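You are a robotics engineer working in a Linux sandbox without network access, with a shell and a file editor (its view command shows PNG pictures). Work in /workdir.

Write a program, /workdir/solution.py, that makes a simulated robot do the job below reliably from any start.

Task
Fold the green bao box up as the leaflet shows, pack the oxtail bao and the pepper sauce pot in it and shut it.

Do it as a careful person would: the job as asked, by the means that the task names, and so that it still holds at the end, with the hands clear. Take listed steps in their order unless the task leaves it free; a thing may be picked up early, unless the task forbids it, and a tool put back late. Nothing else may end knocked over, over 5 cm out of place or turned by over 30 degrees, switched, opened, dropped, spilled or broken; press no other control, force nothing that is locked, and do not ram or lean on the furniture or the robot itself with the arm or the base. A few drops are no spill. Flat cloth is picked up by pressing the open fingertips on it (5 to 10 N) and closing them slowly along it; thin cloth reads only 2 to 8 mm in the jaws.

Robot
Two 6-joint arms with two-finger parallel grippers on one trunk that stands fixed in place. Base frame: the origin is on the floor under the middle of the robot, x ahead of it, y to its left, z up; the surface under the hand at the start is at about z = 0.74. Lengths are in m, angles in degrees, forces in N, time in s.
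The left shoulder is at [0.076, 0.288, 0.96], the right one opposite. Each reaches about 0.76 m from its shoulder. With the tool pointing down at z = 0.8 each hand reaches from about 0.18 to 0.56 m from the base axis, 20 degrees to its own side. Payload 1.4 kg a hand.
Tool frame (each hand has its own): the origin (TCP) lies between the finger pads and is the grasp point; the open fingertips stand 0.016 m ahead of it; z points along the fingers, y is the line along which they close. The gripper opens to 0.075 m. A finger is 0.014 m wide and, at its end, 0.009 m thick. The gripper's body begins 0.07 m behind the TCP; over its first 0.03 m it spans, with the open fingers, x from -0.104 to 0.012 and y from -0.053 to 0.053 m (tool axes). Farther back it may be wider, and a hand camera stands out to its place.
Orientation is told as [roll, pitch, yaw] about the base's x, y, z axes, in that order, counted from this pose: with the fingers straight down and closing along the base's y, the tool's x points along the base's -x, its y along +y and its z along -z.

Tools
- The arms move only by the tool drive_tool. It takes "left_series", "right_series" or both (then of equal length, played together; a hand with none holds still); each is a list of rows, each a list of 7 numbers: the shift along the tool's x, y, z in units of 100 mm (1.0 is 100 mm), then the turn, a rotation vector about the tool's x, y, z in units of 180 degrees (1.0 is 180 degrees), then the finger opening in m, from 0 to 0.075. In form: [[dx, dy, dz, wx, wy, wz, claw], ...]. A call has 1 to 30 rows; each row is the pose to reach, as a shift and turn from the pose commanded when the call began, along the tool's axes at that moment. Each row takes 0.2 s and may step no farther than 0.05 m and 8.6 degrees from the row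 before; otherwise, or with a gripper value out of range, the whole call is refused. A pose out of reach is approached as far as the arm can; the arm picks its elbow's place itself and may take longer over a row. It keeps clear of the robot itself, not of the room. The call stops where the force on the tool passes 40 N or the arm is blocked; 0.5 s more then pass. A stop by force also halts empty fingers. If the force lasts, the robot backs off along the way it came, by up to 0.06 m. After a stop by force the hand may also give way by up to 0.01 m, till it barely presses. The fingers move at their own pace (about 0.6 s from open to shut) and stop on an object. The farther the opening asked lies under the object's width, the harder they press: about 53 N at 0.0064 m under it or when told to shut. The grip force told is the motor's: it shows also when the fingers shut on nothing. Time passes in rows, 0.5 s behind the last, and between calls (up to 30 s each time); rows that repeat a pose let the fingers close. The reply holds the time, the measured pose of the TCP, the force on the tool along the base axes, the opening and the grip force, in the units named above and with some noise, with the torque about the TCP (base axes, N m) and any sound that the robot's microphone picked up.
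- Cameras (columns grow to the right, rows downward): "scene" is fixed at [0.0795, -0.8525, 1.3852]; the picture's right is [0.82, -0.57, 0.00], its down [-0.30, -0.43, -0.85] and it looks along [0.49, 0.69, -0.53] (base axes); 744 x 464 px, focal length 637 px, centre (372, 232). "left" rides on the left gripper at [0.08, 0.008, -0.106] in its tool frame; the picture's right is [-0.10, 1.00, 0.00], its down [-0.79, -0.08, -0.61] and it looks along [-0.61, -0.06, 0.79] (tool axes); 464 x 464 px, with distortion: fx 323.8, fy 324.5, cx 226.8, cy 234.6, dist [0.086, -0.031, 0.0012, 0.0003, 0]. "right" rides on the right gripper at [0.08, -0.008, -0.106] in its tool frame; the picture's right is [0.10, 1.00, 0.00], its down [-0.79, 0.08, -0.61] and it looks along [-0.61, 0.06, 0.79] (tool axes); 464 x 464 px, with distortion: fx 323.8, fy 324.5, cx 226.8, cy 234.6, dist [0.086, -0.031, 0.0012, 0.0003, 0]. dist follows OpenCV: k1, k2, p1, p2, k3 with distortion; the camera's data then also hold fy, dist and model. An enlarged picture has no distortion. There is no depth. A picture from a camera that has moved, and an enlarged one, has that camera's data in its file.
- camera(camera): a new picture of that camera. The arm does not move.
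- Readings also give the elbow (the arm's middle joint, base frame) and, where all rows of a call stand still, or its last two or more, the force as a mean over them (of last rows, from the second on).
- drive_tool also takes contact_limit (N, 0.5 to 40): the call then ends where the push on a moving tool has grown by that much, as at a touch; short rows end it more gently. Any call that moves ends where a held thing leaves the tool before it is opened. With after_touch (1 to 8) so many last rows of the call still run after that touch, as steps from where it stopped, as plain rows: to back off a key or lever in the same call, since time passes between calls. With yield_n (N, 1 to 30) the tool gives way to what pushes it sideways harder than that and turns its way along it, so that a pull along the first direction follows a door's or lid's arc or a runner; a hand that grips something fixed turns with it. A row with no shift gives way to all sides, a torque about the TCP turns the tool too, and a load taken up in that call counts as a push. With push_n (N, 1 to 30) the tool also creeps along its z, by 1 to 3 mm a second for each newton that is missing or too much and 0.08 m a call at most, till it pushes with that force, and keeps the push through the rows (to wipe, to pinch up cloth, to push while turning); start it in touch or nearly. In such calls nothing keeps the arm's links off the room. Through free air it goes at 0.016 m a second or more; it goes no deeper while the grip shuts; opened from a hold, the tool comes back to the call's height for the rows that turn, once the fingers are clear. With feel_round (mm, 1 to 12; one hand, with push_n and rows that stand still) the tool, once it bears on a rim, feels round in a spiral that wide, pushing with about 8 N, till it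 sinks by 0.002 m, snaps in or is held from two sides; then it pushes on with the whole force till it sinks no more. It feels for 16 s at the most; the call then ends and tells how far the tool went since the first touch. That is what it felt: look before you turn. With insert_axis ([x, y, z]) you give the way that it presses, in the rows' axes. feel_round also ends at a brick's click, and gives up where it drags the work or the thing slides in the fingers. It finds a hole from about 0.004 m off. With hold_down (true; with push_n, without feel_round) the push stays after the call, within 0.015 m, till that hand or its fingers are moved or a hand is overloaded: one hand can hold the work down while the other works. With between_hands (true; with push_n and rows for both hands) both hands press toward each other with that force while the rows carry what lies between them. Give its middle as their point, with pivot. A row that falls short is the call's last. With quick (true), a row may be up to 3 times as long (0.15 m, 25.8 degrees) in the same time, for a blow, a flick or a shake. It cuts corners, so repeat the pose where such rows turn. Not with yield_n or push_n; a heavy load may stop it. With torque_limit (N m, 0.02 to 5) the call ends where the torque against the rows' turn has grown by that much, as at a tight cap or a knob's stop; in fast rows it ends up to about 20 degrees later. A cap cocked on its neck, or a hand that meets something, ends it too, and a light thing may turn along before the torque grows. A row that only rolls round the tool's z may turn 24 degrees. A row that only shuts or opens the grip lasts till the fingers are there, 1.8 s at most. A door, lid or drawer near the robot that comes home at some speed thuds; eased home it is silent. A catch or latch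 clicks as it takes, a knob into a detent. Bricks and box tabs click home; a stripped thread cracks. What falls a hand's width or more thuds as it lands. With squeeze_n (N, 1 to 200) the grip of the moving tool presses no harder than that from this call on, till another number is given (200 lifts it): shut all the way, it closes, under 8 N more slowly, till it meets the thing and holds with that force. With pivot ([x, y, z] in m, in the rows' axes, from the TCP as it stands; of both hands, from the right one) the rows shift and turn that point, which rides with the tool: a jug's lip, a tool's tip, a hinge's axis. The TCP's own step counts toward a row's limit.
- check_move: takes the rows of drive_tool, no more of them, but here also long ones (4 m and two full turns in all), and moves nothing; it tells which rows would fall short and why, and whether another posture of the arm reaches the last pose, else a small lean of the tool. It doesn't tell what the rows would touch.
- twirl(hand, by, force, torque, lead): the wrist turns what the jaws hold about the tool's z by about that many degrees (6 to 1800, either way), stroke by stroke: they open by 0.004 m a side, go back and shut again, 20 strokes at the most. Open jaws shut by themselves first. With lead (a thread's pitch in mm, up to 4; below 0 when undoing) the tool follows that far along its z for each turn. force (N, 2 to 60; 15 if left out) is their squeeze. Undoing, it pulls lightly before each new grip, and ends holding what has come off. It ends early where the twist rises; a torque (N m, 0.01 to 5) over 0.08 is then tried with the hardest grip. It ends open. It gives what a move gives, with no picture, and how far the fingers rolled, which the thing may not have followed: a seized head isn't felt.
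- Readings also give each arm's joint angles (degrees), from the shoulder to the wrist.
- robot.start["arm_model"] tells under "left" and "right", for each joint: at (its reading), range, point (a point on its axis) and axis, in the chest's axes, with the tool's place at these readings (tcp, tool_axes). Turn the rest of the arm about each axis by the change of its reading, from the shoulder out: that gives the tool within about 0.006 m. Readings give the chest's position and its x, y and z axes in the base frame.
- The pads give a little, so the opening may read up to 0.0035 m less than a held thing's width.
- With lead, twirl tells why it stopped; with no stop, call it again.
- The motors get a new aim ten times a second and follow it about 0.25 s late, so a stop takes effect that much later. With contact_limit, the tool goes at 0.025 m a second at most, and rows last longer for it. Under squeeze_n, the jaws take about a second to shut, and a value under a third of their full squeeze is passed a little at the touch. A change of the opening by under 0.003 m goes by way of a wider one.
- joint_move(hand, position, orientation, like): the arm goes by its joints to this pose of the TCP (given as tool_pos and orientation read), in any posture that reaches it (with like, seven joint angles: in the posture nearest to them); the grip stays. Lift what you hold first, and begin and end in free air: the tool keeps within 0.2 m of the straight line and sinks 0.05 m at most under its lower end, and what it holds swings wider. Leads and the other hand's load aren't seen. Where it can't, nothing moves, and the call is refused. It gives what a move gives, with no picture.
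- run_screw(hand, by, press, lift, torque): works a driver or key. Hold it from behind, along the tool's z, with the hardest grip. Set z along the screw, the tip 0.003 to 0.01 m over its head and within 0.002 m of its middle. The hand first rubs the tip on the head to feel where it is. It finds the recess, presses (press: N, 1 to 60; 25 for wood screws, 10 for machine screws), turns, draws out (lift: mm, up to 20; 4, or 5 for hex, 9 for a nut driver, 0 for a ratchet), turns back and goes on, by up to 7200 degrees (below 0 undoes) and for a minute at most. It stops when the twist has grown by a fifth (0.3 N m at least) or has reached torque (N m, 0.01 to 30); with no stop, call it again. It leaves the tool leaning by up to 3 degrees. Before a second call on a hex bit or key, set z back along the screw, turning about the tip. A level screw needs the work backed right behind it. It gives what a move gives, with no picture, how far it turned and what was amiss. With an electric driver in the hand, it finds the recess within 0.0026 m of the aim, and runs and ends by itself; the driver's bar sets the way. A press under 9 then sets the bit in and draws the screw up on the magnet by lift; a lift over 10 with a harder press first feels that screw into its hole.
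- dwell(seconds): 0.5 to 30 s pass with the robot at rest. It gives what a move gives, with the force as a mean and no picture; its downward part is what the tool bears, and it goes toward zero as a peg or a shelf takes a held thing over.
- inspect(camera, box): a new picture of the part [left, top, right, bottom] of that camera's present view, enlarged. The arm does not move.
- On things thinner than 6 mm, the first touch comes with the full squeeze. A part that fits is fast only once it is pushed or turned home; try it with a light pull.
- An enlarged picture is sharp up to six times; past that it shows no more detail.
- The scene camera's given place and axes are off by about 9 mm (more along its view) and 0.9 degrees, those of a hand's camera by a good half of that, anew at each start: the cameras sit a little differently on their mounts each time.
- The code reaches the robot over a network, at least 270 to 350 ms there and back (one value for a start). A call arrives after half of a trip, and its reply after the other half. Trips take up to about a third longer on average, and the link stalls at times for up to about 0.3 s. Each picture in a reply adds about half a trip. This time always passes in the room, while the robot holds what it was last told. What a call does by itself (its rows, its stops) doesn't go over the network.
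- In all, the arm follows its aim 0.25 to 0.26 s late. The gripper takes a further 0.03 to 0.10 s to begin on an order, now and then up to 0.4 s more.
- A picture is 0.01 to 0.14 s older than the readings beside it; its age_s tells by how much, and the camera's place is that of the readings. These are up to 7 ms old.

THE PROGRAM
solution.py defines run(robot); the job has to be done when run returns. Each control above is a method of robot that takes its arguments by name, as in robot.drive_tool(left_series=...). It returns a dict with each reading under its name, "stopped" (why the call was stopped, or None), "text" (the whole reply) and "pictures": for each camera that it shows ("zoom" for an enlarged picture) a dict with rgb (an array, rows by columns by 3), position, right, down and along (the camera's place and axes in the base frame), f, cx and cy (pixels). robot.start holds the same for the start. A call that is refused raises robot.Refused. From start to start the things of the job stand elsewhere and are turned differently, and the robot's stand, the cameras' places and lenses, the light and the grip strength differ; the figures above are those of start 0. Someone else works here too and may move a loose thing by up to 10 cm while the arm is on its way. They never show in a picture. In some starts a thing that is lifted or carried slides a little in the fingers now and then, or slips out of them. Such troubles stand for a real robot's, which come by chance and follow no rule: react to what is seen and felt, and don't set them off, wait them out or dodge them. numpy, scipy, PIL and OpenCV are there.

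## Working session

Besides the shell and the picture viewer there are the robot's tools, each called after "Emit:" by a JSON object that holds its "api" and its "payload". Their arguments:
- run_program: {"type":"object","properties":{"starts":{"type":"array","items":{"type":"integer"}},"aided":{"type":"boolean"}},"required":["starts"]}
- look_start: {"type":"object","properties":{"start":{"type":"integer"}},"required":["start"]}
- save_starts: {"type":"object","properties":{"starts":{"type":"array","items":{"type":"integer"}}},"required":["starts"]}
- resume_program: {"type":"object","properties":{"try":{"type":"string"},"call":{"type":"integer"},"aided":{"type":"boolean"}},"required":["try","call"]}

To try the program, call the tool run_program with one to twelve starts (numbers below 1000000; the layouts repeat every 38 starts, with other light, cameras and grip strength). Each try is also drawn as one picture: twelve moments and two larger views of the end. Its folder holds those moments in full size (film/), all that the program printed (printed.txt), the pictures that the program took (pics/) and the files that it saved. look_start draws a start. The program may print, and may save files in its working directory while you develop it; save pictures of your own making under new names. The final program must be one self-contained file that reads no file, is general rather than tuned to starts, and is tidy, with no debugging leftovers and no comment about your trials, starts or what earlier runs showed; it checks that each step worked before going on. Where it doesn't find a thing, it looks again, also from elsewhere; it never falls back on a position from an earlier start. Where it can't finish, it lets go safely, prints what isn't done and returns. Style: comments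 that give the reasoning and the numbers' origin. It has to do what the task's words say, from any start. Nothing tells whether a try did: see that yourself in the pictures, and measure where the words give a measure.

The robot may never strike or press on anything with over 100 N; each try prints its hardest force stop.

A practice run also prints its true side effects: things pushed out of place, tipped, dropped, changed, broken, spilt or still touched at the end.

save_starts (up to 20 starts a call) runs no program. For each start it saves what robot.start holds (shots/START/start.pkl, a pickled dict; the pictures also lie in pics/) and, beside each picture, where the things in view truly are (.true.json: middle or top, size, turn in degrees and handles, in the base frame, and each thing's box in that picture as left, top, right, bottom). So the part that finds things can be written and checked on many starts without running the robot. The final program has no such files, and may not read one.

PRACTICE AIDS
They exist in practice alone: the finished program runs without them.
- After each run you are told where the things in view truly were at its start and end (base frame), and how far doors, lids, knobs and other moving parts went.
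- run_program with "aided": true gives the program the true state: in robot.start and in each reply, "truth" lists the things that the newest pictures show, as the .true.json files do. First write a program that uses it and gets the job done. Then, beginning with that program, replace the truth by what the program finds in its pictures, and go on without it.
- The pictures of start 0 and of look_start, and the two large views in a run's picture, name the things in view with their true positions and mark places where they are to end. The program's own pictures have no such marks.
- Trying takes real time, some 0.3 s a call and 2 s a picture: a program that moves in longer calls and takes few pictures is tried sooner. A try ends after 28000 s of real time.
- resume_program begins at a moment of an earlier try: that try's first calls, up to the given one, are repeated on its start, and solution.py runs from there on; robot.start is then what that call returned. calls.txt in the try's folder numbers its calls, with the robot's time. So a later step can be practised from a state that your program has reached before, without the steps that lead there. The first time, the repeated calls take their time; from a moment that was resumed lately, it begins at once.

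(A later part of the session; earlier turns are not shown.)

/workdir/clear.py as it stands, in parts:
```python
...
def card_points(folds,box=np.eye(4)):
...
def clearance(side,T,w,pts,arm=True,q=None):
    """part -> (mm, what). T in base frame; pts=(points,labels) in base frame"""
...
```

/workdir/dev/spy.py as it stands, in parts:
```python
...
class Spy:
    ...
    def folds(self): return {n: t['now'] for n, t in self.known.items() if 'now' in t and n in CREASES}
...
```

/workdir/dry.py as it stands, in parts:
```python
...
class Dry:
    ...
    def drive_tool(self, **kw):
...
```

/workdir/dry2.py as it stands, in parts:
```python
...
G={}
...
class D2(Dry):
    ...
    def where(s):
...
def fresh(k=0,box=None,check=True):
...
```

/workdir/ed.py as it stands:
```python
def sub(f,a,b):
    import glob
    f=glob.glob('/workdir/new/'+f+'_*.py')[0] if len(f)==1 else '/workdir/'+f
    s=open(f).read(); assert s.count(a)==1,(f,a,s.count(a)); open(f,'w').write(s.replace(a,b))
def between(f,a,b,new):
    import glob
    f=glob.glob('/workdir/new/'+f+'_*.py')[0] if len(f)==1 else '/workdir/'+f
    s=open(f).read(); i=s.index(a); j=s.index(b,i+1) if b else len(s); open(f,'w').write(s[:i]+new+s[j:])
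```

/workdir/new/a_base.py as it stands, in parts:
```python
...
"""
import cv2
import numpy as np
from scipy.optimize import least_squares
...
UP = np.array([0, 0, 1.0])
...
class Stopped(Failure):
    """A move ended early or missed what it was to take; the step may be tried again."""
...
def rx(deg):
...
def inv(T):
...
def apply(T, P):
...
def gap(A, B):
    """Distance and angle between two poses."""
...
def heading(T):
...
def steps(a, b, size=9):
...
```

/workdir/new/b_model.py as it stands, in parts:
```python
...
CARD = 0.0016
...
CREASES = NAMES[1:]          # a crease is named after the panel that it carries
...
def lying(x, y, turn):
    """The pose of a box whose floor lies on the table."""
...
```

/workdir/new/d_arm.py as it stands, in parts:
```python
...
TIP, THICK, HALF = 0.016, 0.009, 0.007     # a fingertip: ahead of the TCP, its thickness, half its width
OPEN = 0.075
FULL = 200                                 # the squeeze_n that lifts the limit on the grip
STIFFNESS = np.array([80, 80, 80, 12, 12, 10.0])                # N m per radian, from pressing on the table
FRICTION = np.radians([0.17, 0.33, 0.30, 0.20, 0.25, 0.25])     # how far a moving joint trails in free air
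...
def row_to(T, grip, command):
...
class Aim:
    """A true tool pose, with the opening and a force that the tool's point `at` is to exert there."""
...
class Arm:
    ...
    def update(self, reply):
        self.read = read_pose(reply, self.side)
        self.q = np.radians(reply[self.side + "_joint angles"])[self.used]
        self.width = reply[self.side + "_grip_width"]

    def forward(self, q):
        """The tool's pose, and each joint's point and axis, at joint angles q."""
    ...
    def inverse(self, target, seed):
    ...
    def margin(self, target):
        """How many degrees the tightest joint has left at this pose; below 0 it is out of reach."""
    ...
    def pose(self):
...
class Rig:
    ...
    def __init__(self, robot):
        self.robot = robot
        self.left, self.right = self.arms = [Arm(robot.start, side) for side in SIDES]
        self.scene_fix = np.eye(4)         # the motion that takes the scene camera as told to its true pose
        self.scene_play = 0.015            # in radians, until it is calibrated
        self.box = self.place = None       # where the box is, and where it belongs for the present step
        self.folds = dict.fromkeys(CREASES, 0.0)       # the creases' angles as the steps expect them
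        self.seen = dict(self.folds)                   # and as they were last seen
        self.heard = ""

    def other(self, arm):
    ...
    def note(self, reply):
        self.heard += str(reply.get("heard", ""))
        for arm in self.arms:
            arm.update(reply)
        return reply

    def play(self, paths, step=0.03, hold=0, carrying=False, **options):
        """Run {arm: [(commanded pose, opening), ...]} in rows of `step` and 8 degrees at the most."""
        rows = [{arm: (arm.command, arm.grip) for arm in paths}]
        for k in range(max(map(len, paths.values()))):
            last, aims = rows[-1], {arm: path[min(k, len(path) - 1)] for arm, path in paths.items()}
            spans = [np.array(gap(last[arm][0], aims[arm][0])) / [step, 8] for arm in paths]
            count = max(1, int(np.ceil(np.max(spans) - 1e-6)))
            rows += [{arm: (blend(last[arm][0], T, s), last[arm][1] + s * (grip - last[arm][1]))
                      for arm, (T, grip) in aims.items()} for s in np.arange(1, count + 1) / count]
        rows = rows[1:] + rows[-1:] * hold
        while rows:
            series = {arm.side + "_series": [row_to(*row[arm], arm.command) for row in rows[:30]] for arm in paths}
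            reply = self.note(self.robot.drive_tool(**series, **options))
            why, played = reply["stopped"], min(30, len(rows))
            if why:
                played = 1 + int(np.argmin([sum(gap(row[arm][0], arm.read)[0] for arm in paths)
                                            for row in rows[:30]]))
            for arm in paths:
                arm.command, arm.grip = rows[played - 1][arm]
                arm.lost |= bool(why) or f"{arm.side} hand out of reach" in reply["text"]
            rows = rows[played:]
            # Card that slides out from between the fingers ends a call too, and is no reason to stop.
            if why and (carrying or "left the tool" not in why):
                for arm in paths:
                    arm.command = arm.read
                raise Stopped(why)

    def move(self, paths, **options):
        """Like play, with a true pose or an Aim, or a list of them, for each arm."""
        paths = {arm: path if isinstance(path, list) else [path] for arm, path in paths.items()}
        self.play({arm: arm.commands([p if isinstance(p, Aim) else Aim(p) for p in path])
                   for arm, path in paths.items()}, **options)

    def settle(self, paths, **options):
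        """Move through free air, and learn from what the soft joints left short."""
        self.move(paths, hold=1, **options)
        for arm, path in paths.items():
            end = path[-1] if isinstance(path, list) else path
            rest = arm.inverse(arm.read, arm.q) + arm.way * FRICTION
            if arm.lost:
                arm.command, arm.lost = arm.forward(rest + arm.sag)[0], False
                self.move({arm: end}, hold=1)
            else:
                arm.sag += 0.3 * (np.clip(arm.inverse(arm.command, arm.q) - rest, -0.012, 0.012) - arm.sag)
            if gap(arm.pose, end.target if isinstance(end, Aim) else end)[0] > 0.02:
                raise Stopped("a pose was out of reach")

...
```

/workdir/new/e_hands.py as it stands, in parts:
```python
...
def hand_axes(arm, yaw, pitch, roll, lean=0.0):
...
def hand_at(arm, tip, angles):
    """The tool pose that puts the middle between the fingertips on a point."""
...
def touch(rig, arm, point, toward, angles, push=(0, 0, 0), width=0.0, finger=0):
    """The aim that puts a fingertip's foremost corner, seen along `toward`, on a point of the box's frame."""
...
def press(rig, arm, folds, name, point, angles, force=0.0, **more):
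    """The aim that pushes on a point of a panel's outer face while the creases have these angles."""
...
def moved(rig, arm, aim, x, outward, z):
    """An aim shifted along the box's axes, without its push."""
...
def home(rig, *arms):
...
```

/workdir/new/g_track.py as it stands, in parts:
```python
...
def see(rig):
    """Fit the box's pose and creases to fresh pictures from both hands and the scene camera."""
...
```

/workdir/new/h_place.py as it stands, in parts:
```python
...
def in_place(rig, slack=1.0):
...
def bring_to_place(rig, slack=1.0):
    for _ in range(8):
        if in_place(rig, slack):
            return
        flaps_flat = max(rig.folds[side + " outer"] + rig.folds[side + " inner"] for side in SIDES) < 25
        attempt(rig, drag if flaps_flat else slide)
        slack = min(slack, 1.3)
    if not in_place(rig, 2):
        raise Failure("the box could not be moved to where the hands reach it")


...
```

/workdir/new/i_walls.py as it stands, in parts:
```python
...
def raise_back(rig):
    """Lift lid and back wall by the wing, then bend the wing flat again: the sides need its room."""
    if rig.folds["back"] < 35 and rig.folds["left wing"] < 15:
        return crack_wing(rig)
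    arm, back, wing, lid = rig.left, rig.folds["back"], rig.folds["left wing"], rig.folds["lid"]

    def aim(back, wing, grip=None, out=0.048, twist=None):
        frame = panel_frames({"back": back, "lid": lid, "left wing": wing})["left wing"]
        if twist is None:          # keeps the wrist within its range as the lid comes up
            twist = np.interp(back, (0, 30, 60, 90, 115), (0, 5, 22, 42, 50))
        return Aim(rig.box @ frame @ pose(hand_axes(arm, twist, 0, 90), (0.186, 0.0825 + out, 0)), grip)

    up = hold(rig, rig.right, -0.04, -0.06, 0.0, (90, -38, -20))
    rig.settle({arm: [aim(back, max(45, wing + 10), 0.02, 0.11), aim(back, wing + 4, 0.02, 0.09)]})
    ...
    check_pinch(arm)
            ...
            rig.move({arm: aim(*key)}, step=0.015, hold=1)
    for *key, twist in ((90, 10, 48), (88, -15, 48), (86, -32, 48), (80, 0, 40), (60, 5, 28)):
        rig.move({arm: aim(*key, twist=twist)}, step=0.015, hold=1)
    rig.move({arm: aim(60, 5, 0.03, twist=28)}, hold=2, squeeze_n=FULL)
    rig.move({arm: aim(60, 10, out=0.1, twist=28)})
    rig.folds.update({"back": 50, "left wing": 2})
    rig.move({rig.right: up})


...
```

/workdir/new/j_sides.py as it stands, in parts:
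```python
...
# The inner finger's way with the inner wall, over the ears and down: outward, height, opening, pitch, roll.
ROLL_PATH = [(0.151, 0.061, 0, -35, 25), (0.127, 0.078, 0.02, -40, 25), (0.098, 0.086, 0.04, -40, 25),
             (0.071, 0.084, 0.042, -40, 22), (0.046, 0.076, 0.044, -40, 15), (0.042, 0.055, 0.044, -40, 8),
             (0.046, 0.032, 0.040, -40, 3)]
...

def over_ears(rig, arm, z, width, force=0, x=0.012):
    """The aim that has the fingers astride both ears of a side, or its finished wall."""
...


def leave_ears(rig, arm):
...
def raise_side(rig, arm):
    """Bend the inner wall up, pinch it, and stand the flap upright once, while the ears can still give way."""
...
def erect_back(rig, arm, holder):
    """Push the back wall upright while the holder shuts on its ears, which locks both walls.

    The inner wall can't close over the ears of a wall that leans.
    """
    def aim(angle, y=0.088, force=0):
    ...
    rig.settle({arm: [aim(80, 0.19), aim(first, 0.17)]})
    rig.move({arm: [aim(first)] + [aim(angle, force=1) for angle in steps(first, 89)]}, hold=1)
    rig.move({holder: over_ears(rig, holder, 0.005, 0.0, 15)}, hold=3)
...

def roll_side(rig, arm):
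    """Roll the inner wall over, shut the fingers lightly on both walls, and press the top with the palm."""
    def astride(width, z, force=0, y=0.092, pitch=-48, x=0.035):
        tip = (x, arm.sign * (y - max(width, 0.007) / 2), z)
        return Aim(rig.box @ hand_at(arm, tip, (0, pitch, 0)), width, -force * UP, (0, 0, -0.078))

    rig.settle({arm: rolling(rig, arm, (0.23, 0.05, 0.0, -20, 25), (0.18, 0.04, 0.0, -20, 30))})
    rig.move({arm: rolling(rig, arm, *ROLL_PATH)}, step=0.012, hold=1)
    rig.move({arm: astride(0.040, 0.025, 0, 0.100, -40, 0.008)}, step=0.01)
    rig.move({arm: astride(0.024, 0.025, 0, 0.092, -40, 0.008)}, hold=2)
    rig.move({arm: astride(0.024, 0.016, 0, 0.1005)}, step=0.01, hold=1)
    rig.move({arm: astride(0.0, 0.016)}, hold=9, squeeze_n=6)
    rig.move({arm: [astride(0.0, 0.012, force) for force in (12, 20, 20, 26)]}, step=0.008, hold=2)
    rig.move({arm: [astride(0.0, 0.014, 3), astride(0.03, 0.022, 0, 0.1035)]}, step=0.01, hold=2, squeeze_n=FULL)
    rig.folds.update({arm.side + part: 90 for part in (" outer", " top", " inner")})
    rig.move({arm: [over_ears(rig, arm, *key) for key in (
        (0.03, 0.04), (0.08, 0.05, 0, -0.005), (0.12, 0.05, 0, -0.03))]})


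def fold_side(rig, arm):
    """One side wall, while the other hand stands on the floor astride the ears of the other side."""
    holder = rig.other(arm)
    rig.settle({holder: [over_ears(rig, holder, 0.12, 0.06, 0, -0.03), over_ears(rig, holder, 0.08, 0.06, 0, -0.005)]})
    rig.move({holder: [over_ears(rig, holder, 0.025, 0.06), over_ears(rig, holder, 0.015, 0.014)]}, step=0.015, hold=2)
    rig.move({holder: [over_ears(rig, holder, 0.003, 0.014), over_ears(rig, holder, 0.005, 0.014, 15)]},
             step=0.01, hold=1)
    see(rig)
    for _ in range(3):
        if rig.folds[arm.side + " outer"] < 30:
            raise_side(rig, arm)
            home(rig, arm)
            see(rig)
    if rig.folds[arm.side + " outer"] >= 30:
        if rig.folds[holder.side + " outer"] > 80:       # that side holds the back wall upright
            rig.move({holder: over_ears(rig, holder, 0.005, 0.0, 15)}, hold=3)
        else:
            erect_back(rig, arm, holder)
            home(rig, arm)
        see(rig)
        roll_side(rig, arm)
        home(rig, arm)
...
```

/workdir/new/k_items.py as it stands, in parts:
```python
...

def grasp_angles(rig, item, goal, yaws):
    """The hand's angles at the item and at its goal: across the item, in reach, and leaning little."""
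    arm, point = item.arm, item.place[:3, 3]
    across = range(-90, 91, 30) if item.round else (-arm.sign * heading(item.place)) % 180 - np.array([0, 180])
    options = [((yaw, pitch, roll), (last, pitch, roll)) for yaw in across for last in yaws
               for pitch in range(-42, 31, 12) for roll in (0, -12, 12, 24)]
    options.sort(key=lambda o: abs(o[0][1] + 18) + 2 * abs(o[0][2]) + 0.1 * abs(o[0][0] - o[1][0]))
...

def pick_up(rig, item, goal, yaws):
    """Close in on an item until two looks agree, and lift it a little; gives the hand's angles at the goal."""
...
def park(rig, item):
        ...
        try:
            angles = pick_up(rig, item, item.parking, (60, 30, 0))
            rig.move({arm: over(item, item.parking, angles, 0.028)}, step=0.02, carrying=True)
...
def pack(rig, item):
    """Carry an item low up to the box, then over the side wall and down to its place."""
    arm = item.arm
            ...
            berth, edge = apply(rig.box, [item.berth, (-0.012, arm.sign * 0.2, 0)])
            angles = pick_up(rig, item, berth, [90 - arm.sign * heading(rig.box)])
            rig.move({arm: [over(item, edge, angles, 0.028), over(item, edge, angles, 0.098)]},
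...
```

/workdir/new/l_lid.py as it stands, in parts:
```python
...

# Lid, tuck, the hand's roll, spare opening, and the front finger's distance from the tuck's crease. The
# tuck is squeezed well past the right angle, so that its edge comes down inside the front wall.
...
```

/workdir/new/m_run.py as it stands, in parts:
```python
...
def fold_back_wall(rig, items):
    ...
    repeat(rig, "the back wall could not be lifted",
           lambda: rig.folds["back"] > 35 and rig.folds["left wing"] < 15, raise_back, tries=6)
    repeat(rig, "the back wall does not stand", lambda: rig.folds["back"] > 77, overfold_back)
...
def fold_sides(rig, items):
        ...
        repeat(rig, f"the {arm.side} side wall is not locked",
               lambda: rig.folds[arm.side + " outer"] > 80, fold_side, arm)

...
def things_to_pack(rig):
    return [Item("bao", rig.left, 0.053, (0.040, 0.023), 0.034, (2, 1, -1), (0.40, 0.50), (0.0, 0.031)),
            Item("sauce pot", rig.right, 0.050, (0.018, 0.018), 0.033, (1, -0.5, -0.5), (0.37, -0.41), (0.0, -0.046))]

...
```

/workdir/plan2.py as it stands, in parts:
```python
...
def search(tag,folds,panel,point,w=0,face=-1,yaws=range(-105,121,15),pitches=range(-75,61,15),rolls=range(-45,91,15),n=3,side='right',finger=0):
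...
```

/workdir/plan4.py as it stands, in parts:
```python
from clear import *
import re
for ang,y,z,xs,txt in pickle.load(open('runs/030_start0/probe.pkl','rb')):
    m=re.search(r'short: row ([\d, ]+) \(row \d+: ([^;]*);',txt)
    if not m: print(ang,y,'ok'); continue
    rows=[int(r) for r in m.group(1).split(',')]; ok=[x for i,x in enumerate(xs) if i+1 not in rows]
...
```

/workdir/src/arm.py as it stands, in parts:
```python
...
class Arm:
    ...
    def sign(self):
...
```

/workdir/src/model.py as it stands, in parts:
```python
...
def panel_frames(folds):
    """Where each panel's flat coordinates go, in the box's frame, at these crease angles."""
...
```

```bash
cd /workdir; cp -r new new_080; python3 - <<'EOF'
from ed import *
between('d','        while rows:\n','    def move(self','''        while rows:
            series = {arm.side + "_series": [row_to(*row[arm], arm.command) for row in rows[:30]] for arm in paths}
            reply = self.note(self.robot.drive_tool(**series, **options))
            why = reply["stopped"]
            stop = re.search(r"in row (\\d+)", why or "")
            played = min(int(stop[1]) if stop else 30, len(rows))
            for arm in paths:
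                arm.command, arm.grip = rows[played - 1][arm]
                arm.lost |= f"{arm.side} hand out of reach" in reply["text"]
            rows = rows[played:]
            if why:       # a stop makes the measured pose the commanded one, of both hands
                resume = {arm: [(arm.command, arm.grip)] for arm in self.arms}
                for arm in self.arms:
                    arm.command, arm.lost = arm.read, True
                # Card that slides out from between the fingers ends a call too, and does no harm.
                if carrying or "left the tool" not in why:
                    raise Stopped(why)
                self.play(resume, carrying=True)

''')
sub('d','''            end = path[-1] if isinstance(path, list) else path
            rest = arm.inverse(arm.read, arm.q) + arm.way * FRICTION
            if arm.lost:
''','''            end = path[-1] if isinstance(path, list) else path
            target = end.target if isinstance(end, Aim) else end
            rest = arm.inverse(arm.read, arm.q) + arm.way * FRICTION
            if arm.lost or gap(arm.pose, target)[0] > 0.015:
''')
sub('d','''            if gap(arm.pose, end.target if isinstance(end, Aim) else end)[0] > 0.02:''','''            if gap(arm.pose, target)[0] > 0.02:''')
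sub('a','import cv2\n','import re\n\nimport cv2\n')
sub('d','''        self.width = reply[self.side + "_grip_width"]
''','''        self.width = reply[self.side + "_grip_width"]
        self.force = np.linalg.norm(reply[self.side + "_force"])
''')
sub('d','''        self.heard = ""
''','''        self.clicks = 0                                # of tabs going home
        self.locked = set()                            # the sides whose tabs have clicked
''')
sub('d','''        self.heard += str(reply.get("heard", ""))''','''        self.clicks += str(reply.get("heard", "")).count("click")''')

# sides
between('j','def roll_side','', '''def roll_side(rig, arm):
    """Roll the inner wall over the ears and down into the box."""
    if rig.folds[arm.side + " top"] + rig.folds[arm.side + " inner"] < 70:
        start, path = rolling(rig, arm, *ROLL_PATH[:2]), rolling(rig, arm, *ROLL_PATH[2:])
    else:
        aims = [behind_outer(rig, arm, *key) for key in AGAIN_PATH]
        start, path = aims[:2], aims[2:] + rolling(rig, arm, *ROLL_PATH[-2:])
    rig.settle({arm: start})
    rig.move({arm: path}, step=0.012, hold=1)
    if gap(arm.pose, path[-1].target)[0] > 0.02:
        raise Stopped("the side wall is stuck")


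def lock_side(rig, arm):
    """Shut the fingers lightly on both walls, and press their top with the palm till both tabs click.

    The palm reaches the top only at a pitch near -48 degrees: steeper, the fingertips meet the floor,
    flatter, the camera meets the table. So the hand rocks about that pitch as it presses harder.
    """
    def astride(width, z, force=0, y=0.092, pitch=-48, x=0.035):
        tip = (x, arm.sign * (y - max(width, 0.007) / 2), z)
        return Aim(rig.box @ hand_at(arm, tip, (0, pitch, 0)), width, -force * UP, (0, 0, -0.078))

    rig.move({arm: astride(0.040, 0.025, 0, 0.100, -40, 0.008)}, step=0.01)
    rig.move({arm: astride(0.024, 0.025, 0, 0.092, -40, 0.008)}, hold=2)
    rig.move({arm: astride(0.024, 0.016, 0, 0.1005)}, step=0.01, hold=1)
    for squeeze in (6, 20):        # the tabs may scrape over the floor on their way to the slots
        rig.move({arm: astride(0.0, 0.016)}, hold=9, squeeze_n=squeeze)
        if arm.width < 0.0085:
            break
    if not 0.004 < arm.width < 0.0085:       # both walls with the ears between them read 6.3 mm
        raise Stopped("the side wall does not close")
    rig.clicks = 0
    for force, pitch in ((20, -48), (27, -48), (28, -51), (28, -45), (32, -48), (36, -48)):
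        if rig.clicks < 2 and arm.force < 33:
            rig.move({arm: astride(0.0, 0.012, force, pitch=pitch)}, step=0.008, hold=3, squeeze_n=6)
    if rig.clicks:
        rig.locked.add(arm.side)
    rig.move({arm: [astride(0.0, 0.014, 3), astride(0.03, 0.022, 0, 0.1035)]}, step=0.01, hold=2, squeeze_n=FULL)
    rig.folds.update({arm.side + part: 90 for part in (" outer", " top", " inner")})
    rig.move({arm: [over_ears(rig, arm, *key) for key in (
        (0.03, 0.04), (0.08, 0.05, 0, -0.005), (0.12, 0.05, 0, -0.03))]})


def go_astride(rig, arm):
    rig.settle({arm: [over_ears(rig, arm, 0.12, 0.06, 0, -0.03), over_ears(rig, arm, 0.08, 0.06, 0, -0.005)]})
    rig.move({arm: over_ears(rig, arm, 0.025, 0.06)}, step=0.015)


def fold_side(rig, arm):
    """One side wall, while the other hand stands on the floor astride the ears of the other side."""
    holder, outer = rig.other(arm), arm.side + " outer"
    go_astride(rig, holder)
    rig.move({holder: over_ears(rig, holder, 0.015, 0.014)}, step=0.015, hold=2)
    rig.move({holder: [over_ears(rig, holder, 0.003, 0.014), over_ears(rig, holder, 0.005, 0.014, 15)]},
             step=0.01, hold=1)
    see(rig)
    for _ in range(3):
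        if rig.folds[outer] < 28:
            raise_side(rig, arm)
            home(rig, arm)
            see(rig)
    if rig.folds[outer] >= 28:
        if holder.side in rig.locked:       # that side holds the back wall upright
            rig.move({holder: over_ears(rig, holder, 0.005, 0.0, 15)}, hold=3)
        else:
            erect_back(rig, arm, holder)
            home(rig, arm)
        see(rig)
        if rig.folds[outer] > 80:           # the tabs sit in their slots, though not yet home
            go_astride(rig, arm)
        else:
            roll_side(rig, arm)
        lock_side(rig, arm)
        home(rig, arm)
    leave_ears(rig, holder)
''')
between('j','ROLL_PATH = ','def over_ears','''ROLL_PATH = [(0.230, 0.050, 0, -20, 25), (0.180, 0.040, 0, -20, 30), (0.151, 0.061, 0, -35, 25),
             (0.127, 0.078, 0.02, -40, 25), (0.098, 0.086, 0.04, -40, 25), (0.071, 0.084, 0.042, -40, 22),
             (0.046, 0.076, 0.044, -40, 15), (0.042, 0.055, 0.044, -40, 8), (0.046, 0.032, 0.040, -40, 3)]
# A wall that has been rolled before keeps its curl and is pushed up by the outer finger instead, while
# the inner one passes over it: the wall's angle, distance from its crease, opening, the hand's lean.
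AGAIN_PATH = [(22, 0.13, OPEN, 50), (30, 0.055, OPEN, 55), (50, 0.05, OPEN, 50), (70, 0.05, OPEN, 40),
              (90, 0.05, 0.052, 32)]


def rolling(rig, arm, *keys):
    return [touch(rig, arm, [0.008, arm.sign * y, z], [0, -arm.sign, 0], (0, pitch, roll),
                  width=width, finger=-arm.sign) for y, z, width, pitch, roll in keys]


def behind_outer(rig, arm, angle, radius, width, lean):
    name = arm.side + " outer"
    point = apply(panel_frames({name: angle})[name], [0.008, arm.sign * (0.0907 + radius), -CARD / 2])
    R = rx(-arm.sign * lean) @ hand_axes(arm, 0, -40, 0)
    return Aim(rig.box @ pose(R, point - R @ [0, arm.sign * width / 2, TIP]), width)


''')
sub('j','''steps(first, 89)]}, hold=1)''','''steps(first, 86)]}, hold=1)''')
sub('j','''    The inner wall can't close over the ears of a wall that leans.
''','''    The inner wall can't close over the ears of a wall that leans out by more than 6 degrees, and
    catches on the lid's wing if it leans in.
''')
sub('m','''               lambda: rig.folds[arm.side + " outer"] > 80, fold_side, arm)''','''               lambda: arm.side in rig.locked and rig.folds[arm.side + " outer"] > 80, fold_side, arm)''')
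sub('m','''rig.folds["back"] > 35 and rig.folds["left wing"] < 15''','''rig.folds["back"] > 35 and rig.folds["left wing"] < 8''')
sub('i','(86, -32, 48), (80, 0, 40), (60, 5, 28)):','(86, -40, 48), (80, -6, 40), (60, 0, 28)):')
sub('i','''    rig.move({arm: aim(60, 5, 0.03, twist=28)}, hold=2, squeeze_n=FULL)
    rig.move({arm: aim(60, 10, out=0.1, twist=28)})
    rig.folds.update({"back": 50, "left wing": 2})''','''    rig.move({arm: aim(60, 0, 0.03, twist=28)}, hold=2, squeeze_n=FULL)
    rig.move({arm: aim(60, 5, out=0.1, twist=28)})
    rig.folds.update({"back": 50, "left wing": -3})''')

# packing
sub('k','''def grasp_angles(rig, item, goal, yaws):
    """The hand's angles at the item and at its goal: across the item, in reach, and leaning little."""
''','''def grasp_angles(rig, item, goal, ends):
    """The hand's angles at the item and at its goal: across the item, in reach, and leaning little.

    `ends` are the yaws that it may have at the goal, each with a roll if that matters there.
    """
''')
sub('k','''    options = [((yaw, pitch, roll), (last, pitch, roll)) for yaw in across for last in yaws
''','''    options = [((yaw, pitch, roll), (last, pitch, last_roll or roll)) for yaw in across for last, last_roll in ends
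''')
sub('k','def pick_up(rig, item, goal, yaws):','def pick_up(rig, item, goal, ends):')
sub('k','grasp_angles(rig, item, goal, yaws)\n','grasp_angles(rig, item, goal, ends)\n')
sub('k','item.parking, (60, 30, 0))','item.parking, [(60, None), (30, None), (0, None)])')
sub('k','''    """Carry an item low up to the box, then over the side wall and down to its place."""''','''    """Carry an item low up to the box, then over the side wall and down; the wrist leans off the lid."""''')
sub('k','[90 - arm.sign * heading(rig.box)])','[(90 - arm.sign * heading(rig.box), -8)])')
sub('m','(0.0, 0.031))','(-0.004, 0.031))'); sub('m','(0.0, -0.046))','(-0.004, -0.046))')

# lid
between('l','# Lid, tuck, the hand','','''# Lid, tuck, and the front finger's distance from the tuck's crease. The tuck is squeezed well past the
# right angle, so that its edge comes down inside the front wall.
ROOF_KEYS = [(0, 60, 0.032), (0, 80, 0.032), (4, 100, 0.032), (18, 118, 0.032), (38, 125, 0.032),
             (54, 125, 0.032), (66, 119, 0.032), (74, 110, 0.029), (82, 100, 0.024)]


def shut_lid(rig):
    """Take lid and tuck like a roof between the fingers, lower them together, and press the lid home.

    The box slides under 1 N. So the fingertips follow the card's own arcs, and two hands keep it square.
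    """
    back, first_lid, first_tuck = (rig.folds[name] for name in ("back", "lid", "tuck"))

    def roof(arm, lid, tuck, deep=0.032):
        frames = panel_frames({"back": back, "lid": lid, "tuck": tuck})
        R = hand_axes(arm, 90, -40, -np.clip(lid + tuck / 2 - 90, 10, 32))       # along the roof's bisector
        across = R[:, 1] * np.sign(R[0, 1])
        clear = CARD / 2 + THICK * max(-across @ frames["tuck"][:3, 2], 0)       # for the finger's outer corner
        front = apply(frames["tuck"], [0.2324 + deep, arm.sign * ROOF_Y, -clear])
        inward = frames["lid"][:3, 2]
        width = (apply(frames["lid"], [0.2, 0, -CARD / 2]) - front) @ inward / min(across @ inward, -0.05)
        width = np.clip(width + np.interp(lid + tuck, (60, 104, 136), (0.02, 0.01, 0)), 0.02, OPEN)
        return Aim(rig.box @ pose(R, front + across * width / 2 - R @ [HALF, 0, TIP]), width,
                   -np.interp(lid, (0, 40), (0, 0.4)) * UP)

    def on_lid(arm, lid, roll, force=0):
        return press(rig, arm, {"back": back, "lid": lid}, "lid", (0.203, arm.sign * ROOF_Y), (90, -40, roll),
                     width=0.07, finger=arm.sign, push=-force * UP)

    def both(path, **options):
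        rig.move({arm: path(arm) for arm in rig.arms}, **options)

    above = {arm: roof(arm, first_lid - 3, first_tuck - 10) for arm in rig.arms}
    rig.settle({arm: [moved(rig, arm, aim, -0.01, 0.12, 0.05), moved(rig, arm, aim, 0, 0, 0.04)]
                for arm, aim in above.items()}, squeeze_n=FULL)
    both(lambda arm: [above[arm], roof(arm, first_lid, first_tuck + 5)], step=0.01)
    for lid, tuck, deep in ROOF_KEYS:
        if tuck > first_tuck + 5 or lid > first_lid + 10:
            both(lambda arm: roof(arm, max(lid, first_lid), tuck, deep), step=0.01, hold=2)
    both(lambda arm: on_lid(arm, 82, -25, 1), step=0.01, hold=2)
    both(lambda arm: [on_lid(arm, 88, -12, 1), on_lid(arm, 96, 5, 2)], step=0.008, hold=2)
    rig.folds.update(lid=93, tuck=86)
    both(lambda arm: [on_lid(arm, 92, 5), moved(rig, arm, on_lid(arm, 88, 0), 0, 0, 0.06)])
''')
sub('l','''             (54, 125, 0.032), (66, 119, 0.032), (74, 110, 0.029), (82, 100, 0.024)]
''','''             (54, 125, 0.032), (66, 119, 0.032), (74, 110, 0.029), (82, 100, 0.024)]
ROOF_Y = 0.05       # leaves 4 cm between the grippers' bodies
''')
sub('h','''        if in_place(rig, slack):
            return
''','''        if in_place(rig, slack) or rig.folds["lid"] > 15:       # a lid that is partly down bars the front wall
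            return
''')
EOF
cat dry.py | head -60; git -C /workdir status 2>/dev/null | head -1
```

```text
"""A stand-in robot that follows its commands exactly and reports joint margins and the trunk."""
import sys, pickle, numpy as np
from scipy.spatial.transform import Rotation
class Dry:
    class Refused(Exception): pass
    def __init__(self, G, start, warn=4):
        self.G = G; self.start = start; self.n = 0; self.time = 0.0; self.warn = warn; self.hook = None
        self.arms = {s: G['Arm'](start, s) for s in ('left', 'right')}
        self.T = {s: a.read for s, a in self.arms.items()}; self.q = {s: a.inverse(a.read, a.q) for s, a in self.arms.items()}; self.w = {s: 0.075 for s in self.arms}
    def reply(self):
        r = {'stopped': None, 'time': self.time, 'text': ''}
        for s in self.arms:
            R = self.T[s][:3, :3] @ self.G['DOWN']; q = np.zeros(7); q[self.arms[s].used] = np.degrees(self.q[s])
            r.update({s + '_tool_pos': self.T[s][:3, 3].tolist(), s + '_orientation': Rotation.from_matrix(R).as_euler('xyz', degrees=True).tolist(), s + '_joint angles': q.tolist(), s + '_grip_width': self.w[s], s + '_force': [0, 0, 0], s + '_finger_force': 0, s + '_wrist_torque': [0, 0, 0]})
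        return r
    def where(self):
        f = sys._getframe(); out = []
        while f:
            if f.f_code.co_filename != __file__ and f.f_code.co_name not in ('play', 'move', 'settle', 'call', '<module>', 'run'): out.append('%s:%d' % (f.f_code.co_name, f.f_lineno))
            f = f.f_back
        return ' < '.join(out[:3])
    def drive_tool(self, **kw):
        G = self.G; self.n += 1; rows = 0; T0 = dict(self.T); low = {}
        rows = max(len(kw.get(s + '_series', [])) for s in self.arms)
        for k in range(rows):
            for s, a in self.arms.items():
                if s + '_series' not in kw: continue
                row = np.array(kw[s + '_series'][k]); T = T0[s] @ G['pose'](G['rot'](row[3:6] * np.pi), row[:3] / 10)
                d, t = G['gap'](T, self.T[s]); assert d <= 0.0501 and t <= 8.61, (d, t)
                q = a.inverse(T, self.q[s]); m = np.degrees(np.minimum(q - a.limits[:, 0], a.limits[:, 1] - q)); ok = G['gap'](a.forward(q)[0], T)[0] < 1e-3
                low[s] = min(low.get(s, (999,)), (m.min() if ok else -99, m.argmin() + 1, k))
                self.T[s], self.q[s], self.w[s] = T, q, row[6]
            if self.hook: self.hook(self)
        for s, (m, j, k) in low.items():
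            if m < self.warn: print('#%d %s margin %.0f joint %d row %d/%d  %s' % (self.n, s, m, j, k + 1, rows, self.where()))
        self.time += rows * 0.2 + 0.9
        return self.reply()
    def dwell(self, seconds): self.n += 1; self.time += seconds + 0.4; return self.reply()
```

```bash
cd /workdir; python3 - <<'EOF'
from ed import *
sub('dry2.py','''        return r
    def check_move''','''        if 'lock_side' in s.where():
            for k in s.moving: r[k+'_grip_width']=max(s.w[k],0.0063)
            if kw.get('squeeze_n')==6 and len(kw[s.moving[0]+'_series'])<10: r['heard']='click'
        return r
    def check_move''')
EOF
time python3 dry2.py 0 0 0 "side" "pack" "shut" "back wall" 2>&1 | cut -c1-220 | tail -70
```

```text
== fold the back wall up
#22 {'left trunk': '-21 j5[0.12 0.2  1.02]'} raise_back:69 < fold_back_wall:18
   96 s
== fold the front wall up
   50 s
== fold the ears in
   107 s
== fold and lock the side walls
#111 {'left card': '4 tip-1-left inner'} hook:29 < raise_side:41 < fold_side:137
#149 {'right card': '4 tip+1-right inner'} hook:29 < raise_side:41 < fold_side:137
   181 s
== pack the bao and the pot
   56 s
== fold the lid's wings and tuck
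#205 right margin 2 joint 4 row 16/24  fold_lid_flaps:46 < fold_wings:51
   63 s
== shut the lid
#232 {'arms': '5 body-body'} both:91 < shut_lid:99 < close_box:57
#233 {'arms': '1 body-body'} both:91 < shut_lid:99 < close_box:57
#234 {'arms': '2 body-body'} both:91 < shut_lid:99 < close_box:57
#235 {'arms': '2 body-body'} both:91 < shut_lid:99 < close_box:57
#236 {'arms': '-9 body-body'} both:91 < shut_lid:100 < close_box:57
#237 {'arms': '-3 body-body'} both:91 < shut_lid:101 < close_box:57
   30 s
real	0m49.345s
user	0m48.740s
sys	0m0.298s
```

```bash
cd /workdir; python3 - <<'EOF'
from ed import *
sub('l','ROOF_Y = 0.05       # leaves 4 cm between the grippers\' bodies','ROOF_Y = 0.058      # leaves 3 cm between the grippers\' bodies')
sub('l','hand_axes(arm, 90, -40, -np','hand_axes(arm, 90, -45, -np')
sub('l','(90, -40, roll),','(90, -45, roll),')
EOF
cat > t_lid.py <<'EOF'
from dry2 import *
import dry2
G['STIFFNESS']=STIFFNESS*1e3
for dx,dy,dh,back,lid,tuck in ((0,0,0,88,0,44),(0.016,0.02,5,84,-4,38),(-0.012,-0.02,-5,90,4,48),(0.016,0,0,88,35,62),(0,0,0,88,52,72)):
    print('---',dx,dy,dh,back,lid,tuck)
    rig=fresh(0,lying(0.405+dx,dy,dh))
    rig.folds.update({n:90 for n in CREASES}); rig.folds.update(back=back,lid=lid,tuck=tuck,front=85)
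    rig.robot.warn=6
    row0=D2.row; mins=[999]
    def row(s):
        row0(s)
        if np.linalg.norm(s.T['left'][:3,3]-s.T['right'][:3,3])<0.33: mins[0]=min(mins[0],float(C.between(s.T['left'],s.w['left'],s.T['right'],s.w['right']).split()[1]))
    rig.robot.hook=row
    shut_lid(rig); print('home'); home(rig); print('min gap',mins)
EOF
time python3 t_lid.py 2>&1 | cut -c1-200
```

```text
--- 0 0 0 88 0 44
#14 {'arms': '1 body-body'} both:91 < shut_lid:100
home
min gap [1.0]
--- 0.016 0.02 5 84 -4 38
#14 {'arms': '1 body-body'} both:91 < shut_lid:100
home
min gap [1.0]
--- -0.012 -0.02 -5 90 4 48
#11 {'right trunk': '-7 j5[ 0.16 -0.17  1.02]'} both:91 < shut_lid:99
#12 {'right trunk': '-9 j5[ 0.16 -0.18  1.01]'} both:91 < shut_lid:99
#13 {'right trunk': '-12 j5[ 0.16 -0.18  1.  ]'} both:91 < shut_lid:99
#14 {'right trunk': '-17 j5[ 0.16 -0.17  1.01]', 'arms': '1 body-body'} both:91 < shut_lid:100
home
min gap [1.0]
--- 0.016 0 0 88 35 62
#13 {'arms': '1 body-body'} both:91 < shut_lid:100
home
min gap [1.0]
--- 0 0 0 88 52 72
#13 {'arms': '1 body-body'} both:91 < shut_lid:100
home
min gap [1.0]
real	0m44.798s
user	0m41.615s
sys	0m0.318s
```

```bash
cd /workdir; cp new/l_lid.py /tmp/l_roll.py; python3 - <<'EOF'
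from ed import *
sub('l','hand_axes(arm, 90, -45, -np.clip(lid + tuck / 2 - 90, 10, 32))','hand_axes(arm, 90, -42, 0, np.clip(lid + tuck / 2 - 90, 8, 32))')
sub('l','def on_lid(arm, lid, roll, force=0):','def on_lid(arm, lid, lean, force=0):')
sub('l','(90, -45, roll),','(90, -42, 0, lean),')
sub('l','on_lid(arm, 82, -25, 1)','on_lid(arm, 82, 25, 1)')
sub('l','[on_lid(arm, 88, -12, 1), on_lid(arm, 96, 5, 2)]','[on_lid(arm, 88, 12, 1), on_lid(arm, 96, -5, 2)]')
sub('l','on_lid(arm, 92, 5)','on_lid(arm, 92, -5)')
EOF
time python3 t_lid.py 2>&1 | cut -c1-200
```

```text
--- 0 0 0 88 0 44
home
min gap [39.0]
--- 0.016 0.02 5 84 -4 38
#3 right margin 2 joint 4 row 6/12  shut_lid:94
home
min gap [39.0]
--- -0.012 -0.02 -5 90 4 48
#11 {'right trunk': '-2 j5[ 0.17 -0.17  1.02]'} both:91 < shut_lid:99
#12 {'right trunk': '-6 j5[ 0.16 -0.17  1.01]'} both:91 < shut_lid:99
#13 {'right trunk': '-9 j5[ 0.16 -0.18  1.  ]'} both:91 < shut_lid:99
#14 {'right trunk': '-9 j5[ 0.16 -0.17  1.01]'} both:91 < shut_lid:100
home
min gap [39.0]
--- 0.016 0 0 88 35 62
home
min gap [39.0]
--- 0 0 0 88 52 72
home
min gap [39.0]
real	0m23.842s
user	0m23.905s
sys	0m0.115s
```

```bash
cd /workdir; sed -i 's/np.clip(lid + tuck \/ 2 - 90, 8, 32)/np.clip(lid + tuck \/ 2 - 90, 8, 30)/' new/l_lid.py; sed -n 26,48p clear.py; cat > t_again.py <<'EOF'
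from dry2 import *
G['STIFFNESS']=STIFFNESS*1e3
rig=fresh(0,lying(0.412,0,2))
rig.folds.update({n:90 for n in CREASES}); rig.folds.update({'back':87,'lid':0,'tuck':0,'front':85,'left wing':-3,'right wing':0,'left outer':50,'left top':39,'left inner':73,'right outer':0,'right top':0,'right inner':0})
arm=rig.left
aims=[behind_outer(rig,arm,*k) for k in AGAIN_PATH]+rolling(rig,arm,*ROLL_PATH[-2:])
states=[(50,39,73),(50,39,73),(50,39,73),(70,39,73),(90,39,73),(90,39,90),(90,39,110)]
for a,st in zip(aims,states):
    f=dict(rig.folds); f.update(zip(('left outer','left top','left inner'),st))
    c=C.clearance('left',a.target,a.grip,C.card_points(f,rig.box),True,arm.inverse(a.target,arm.zero))
    print(st,'margin %.0f'%arm.margin(a.target),sorted(['%.0f %s-%s'%(v[0],k,v[1]) for k,v in c.items() if v[0]<15],key=lambda s:float(s.split()[0])))
    for s in (1,-1): print('     tip',s,np.round(apply(inv(rig.box)@a.target,[0,s*(a.grip+THICK)/2,TIP])*1000))
rig.robot.warn=6
roll_side(rig,arm)
EOF
python3 t_again.py
```

```text
def clearance(side,T,w,pts,arm=True,q=None):
    """part -> (mm, what). T in base frame; pts=(points,labels) in base frame"""
    P,lab=pts; Q=apply(inv(T),P); out={}
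    for n,(eq,v) in hulls(side,w).items():
        d=sd(eq,Q); k=d.argmin(); z=apply(T,v)[:,2].min()-TABLE
        out[n]=(d[k]*1000-.8,NAMES[lab[k]]) if d[k]<z else (z*1000,'table')
    if arm:
        a=ARMS[side]; q=a.inverse(T,a.zero) if q is None else q
        for n,v in arm_parts(a,q).items():
            if n in('elbow','upper'): continue
            d=sd(ConvexHull(v).equations,P); k=d.argmin(); z=v[:,2].min()-TABLE
            out[n]=(d[k]*1000-.8,NAMES[lab[k]]) if d[k]<z else (z*1000,'table')
    return out
def worst(c,names=None):
    n=min((k for k in c if (k in names if names else not k.startswith(('tip','finger')))),key=lambda k:c[k][0]); return '%s-%s %.0f'%(n,c[n][1],c[n][0])
def report(side,T,w,folds,box,tag=''):
    c=clearance(side,T,w,card_points(folds,box))
    print(tag,'| m %.0f |'%ARMS[side].margin(T),worst(c,('tip+1','tip-1')),'|',worst(c,('finger+1','finger-1')),'|',worst(c))
def dense(v,n=3):
    h=ConvexHull(v); out=[v]
    for s in h.simplices:
        for a,b in ((0,1),(1,2),(0,2)): out.append(v[s[a]]+np.linspace(0,1,n+2)[1:-1,None]*(v[s[b]]-v[s[a]]))
    return np.vstack(out)
(50, 39, 73) margin 24 []
     tip 1 [  8. 214.  45.]
     tip -1 [  8. 160. 109.]
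(50, 39, 73) margin 24 ['11 tip-1-left inner', '14 tip+1-left outer', '15 finger-1-left inner']
     tip 1 [  8. 141.  23.]
     tip -1 [ 8. 93. 92.]
(50, 39, 73) margin 26 ['0 tip+1-left outer', '1 finger+1-left outer', '12 tip-1-left inner']
     tip 1 [  8. 126.  34.]
     tip -1 [ 8. 72. 99.]
(70, 39, 73) margin 30 ['0 tip+1-left outer', '3 finger+1-left outer']
     tip 1 [  8. 112.  44.]
     tip -1 [ 8. 48. 98.]
(90, 39, 73) margin 35 ['0 tip+1-left outer', '4 finger+1-left outer', '12 tip-1-left inner']
     tip 1 [ 8. 95. 48.]
     tip -1 [ 8. 44. 80.]
(90, 39, 90) margin 48 ['3 tip+1-left outer', '4 tip-1-left inner', '5 finger+1-left top', '9 finger-1-left inner']
     tip 1 [13. 99. 49.]
     tip -1 [ 8. 46. 55.]
(90, 39, 110) margin 50 ['3 tip+1-left outer', '4 finger+1-left outer', '5 tip-1-left inner', '6 body-left inner', '9 finger-1-left inner']
     tip 1 [10. 99. 30.]
     tip -1 [ 8. 50. 32.]
```

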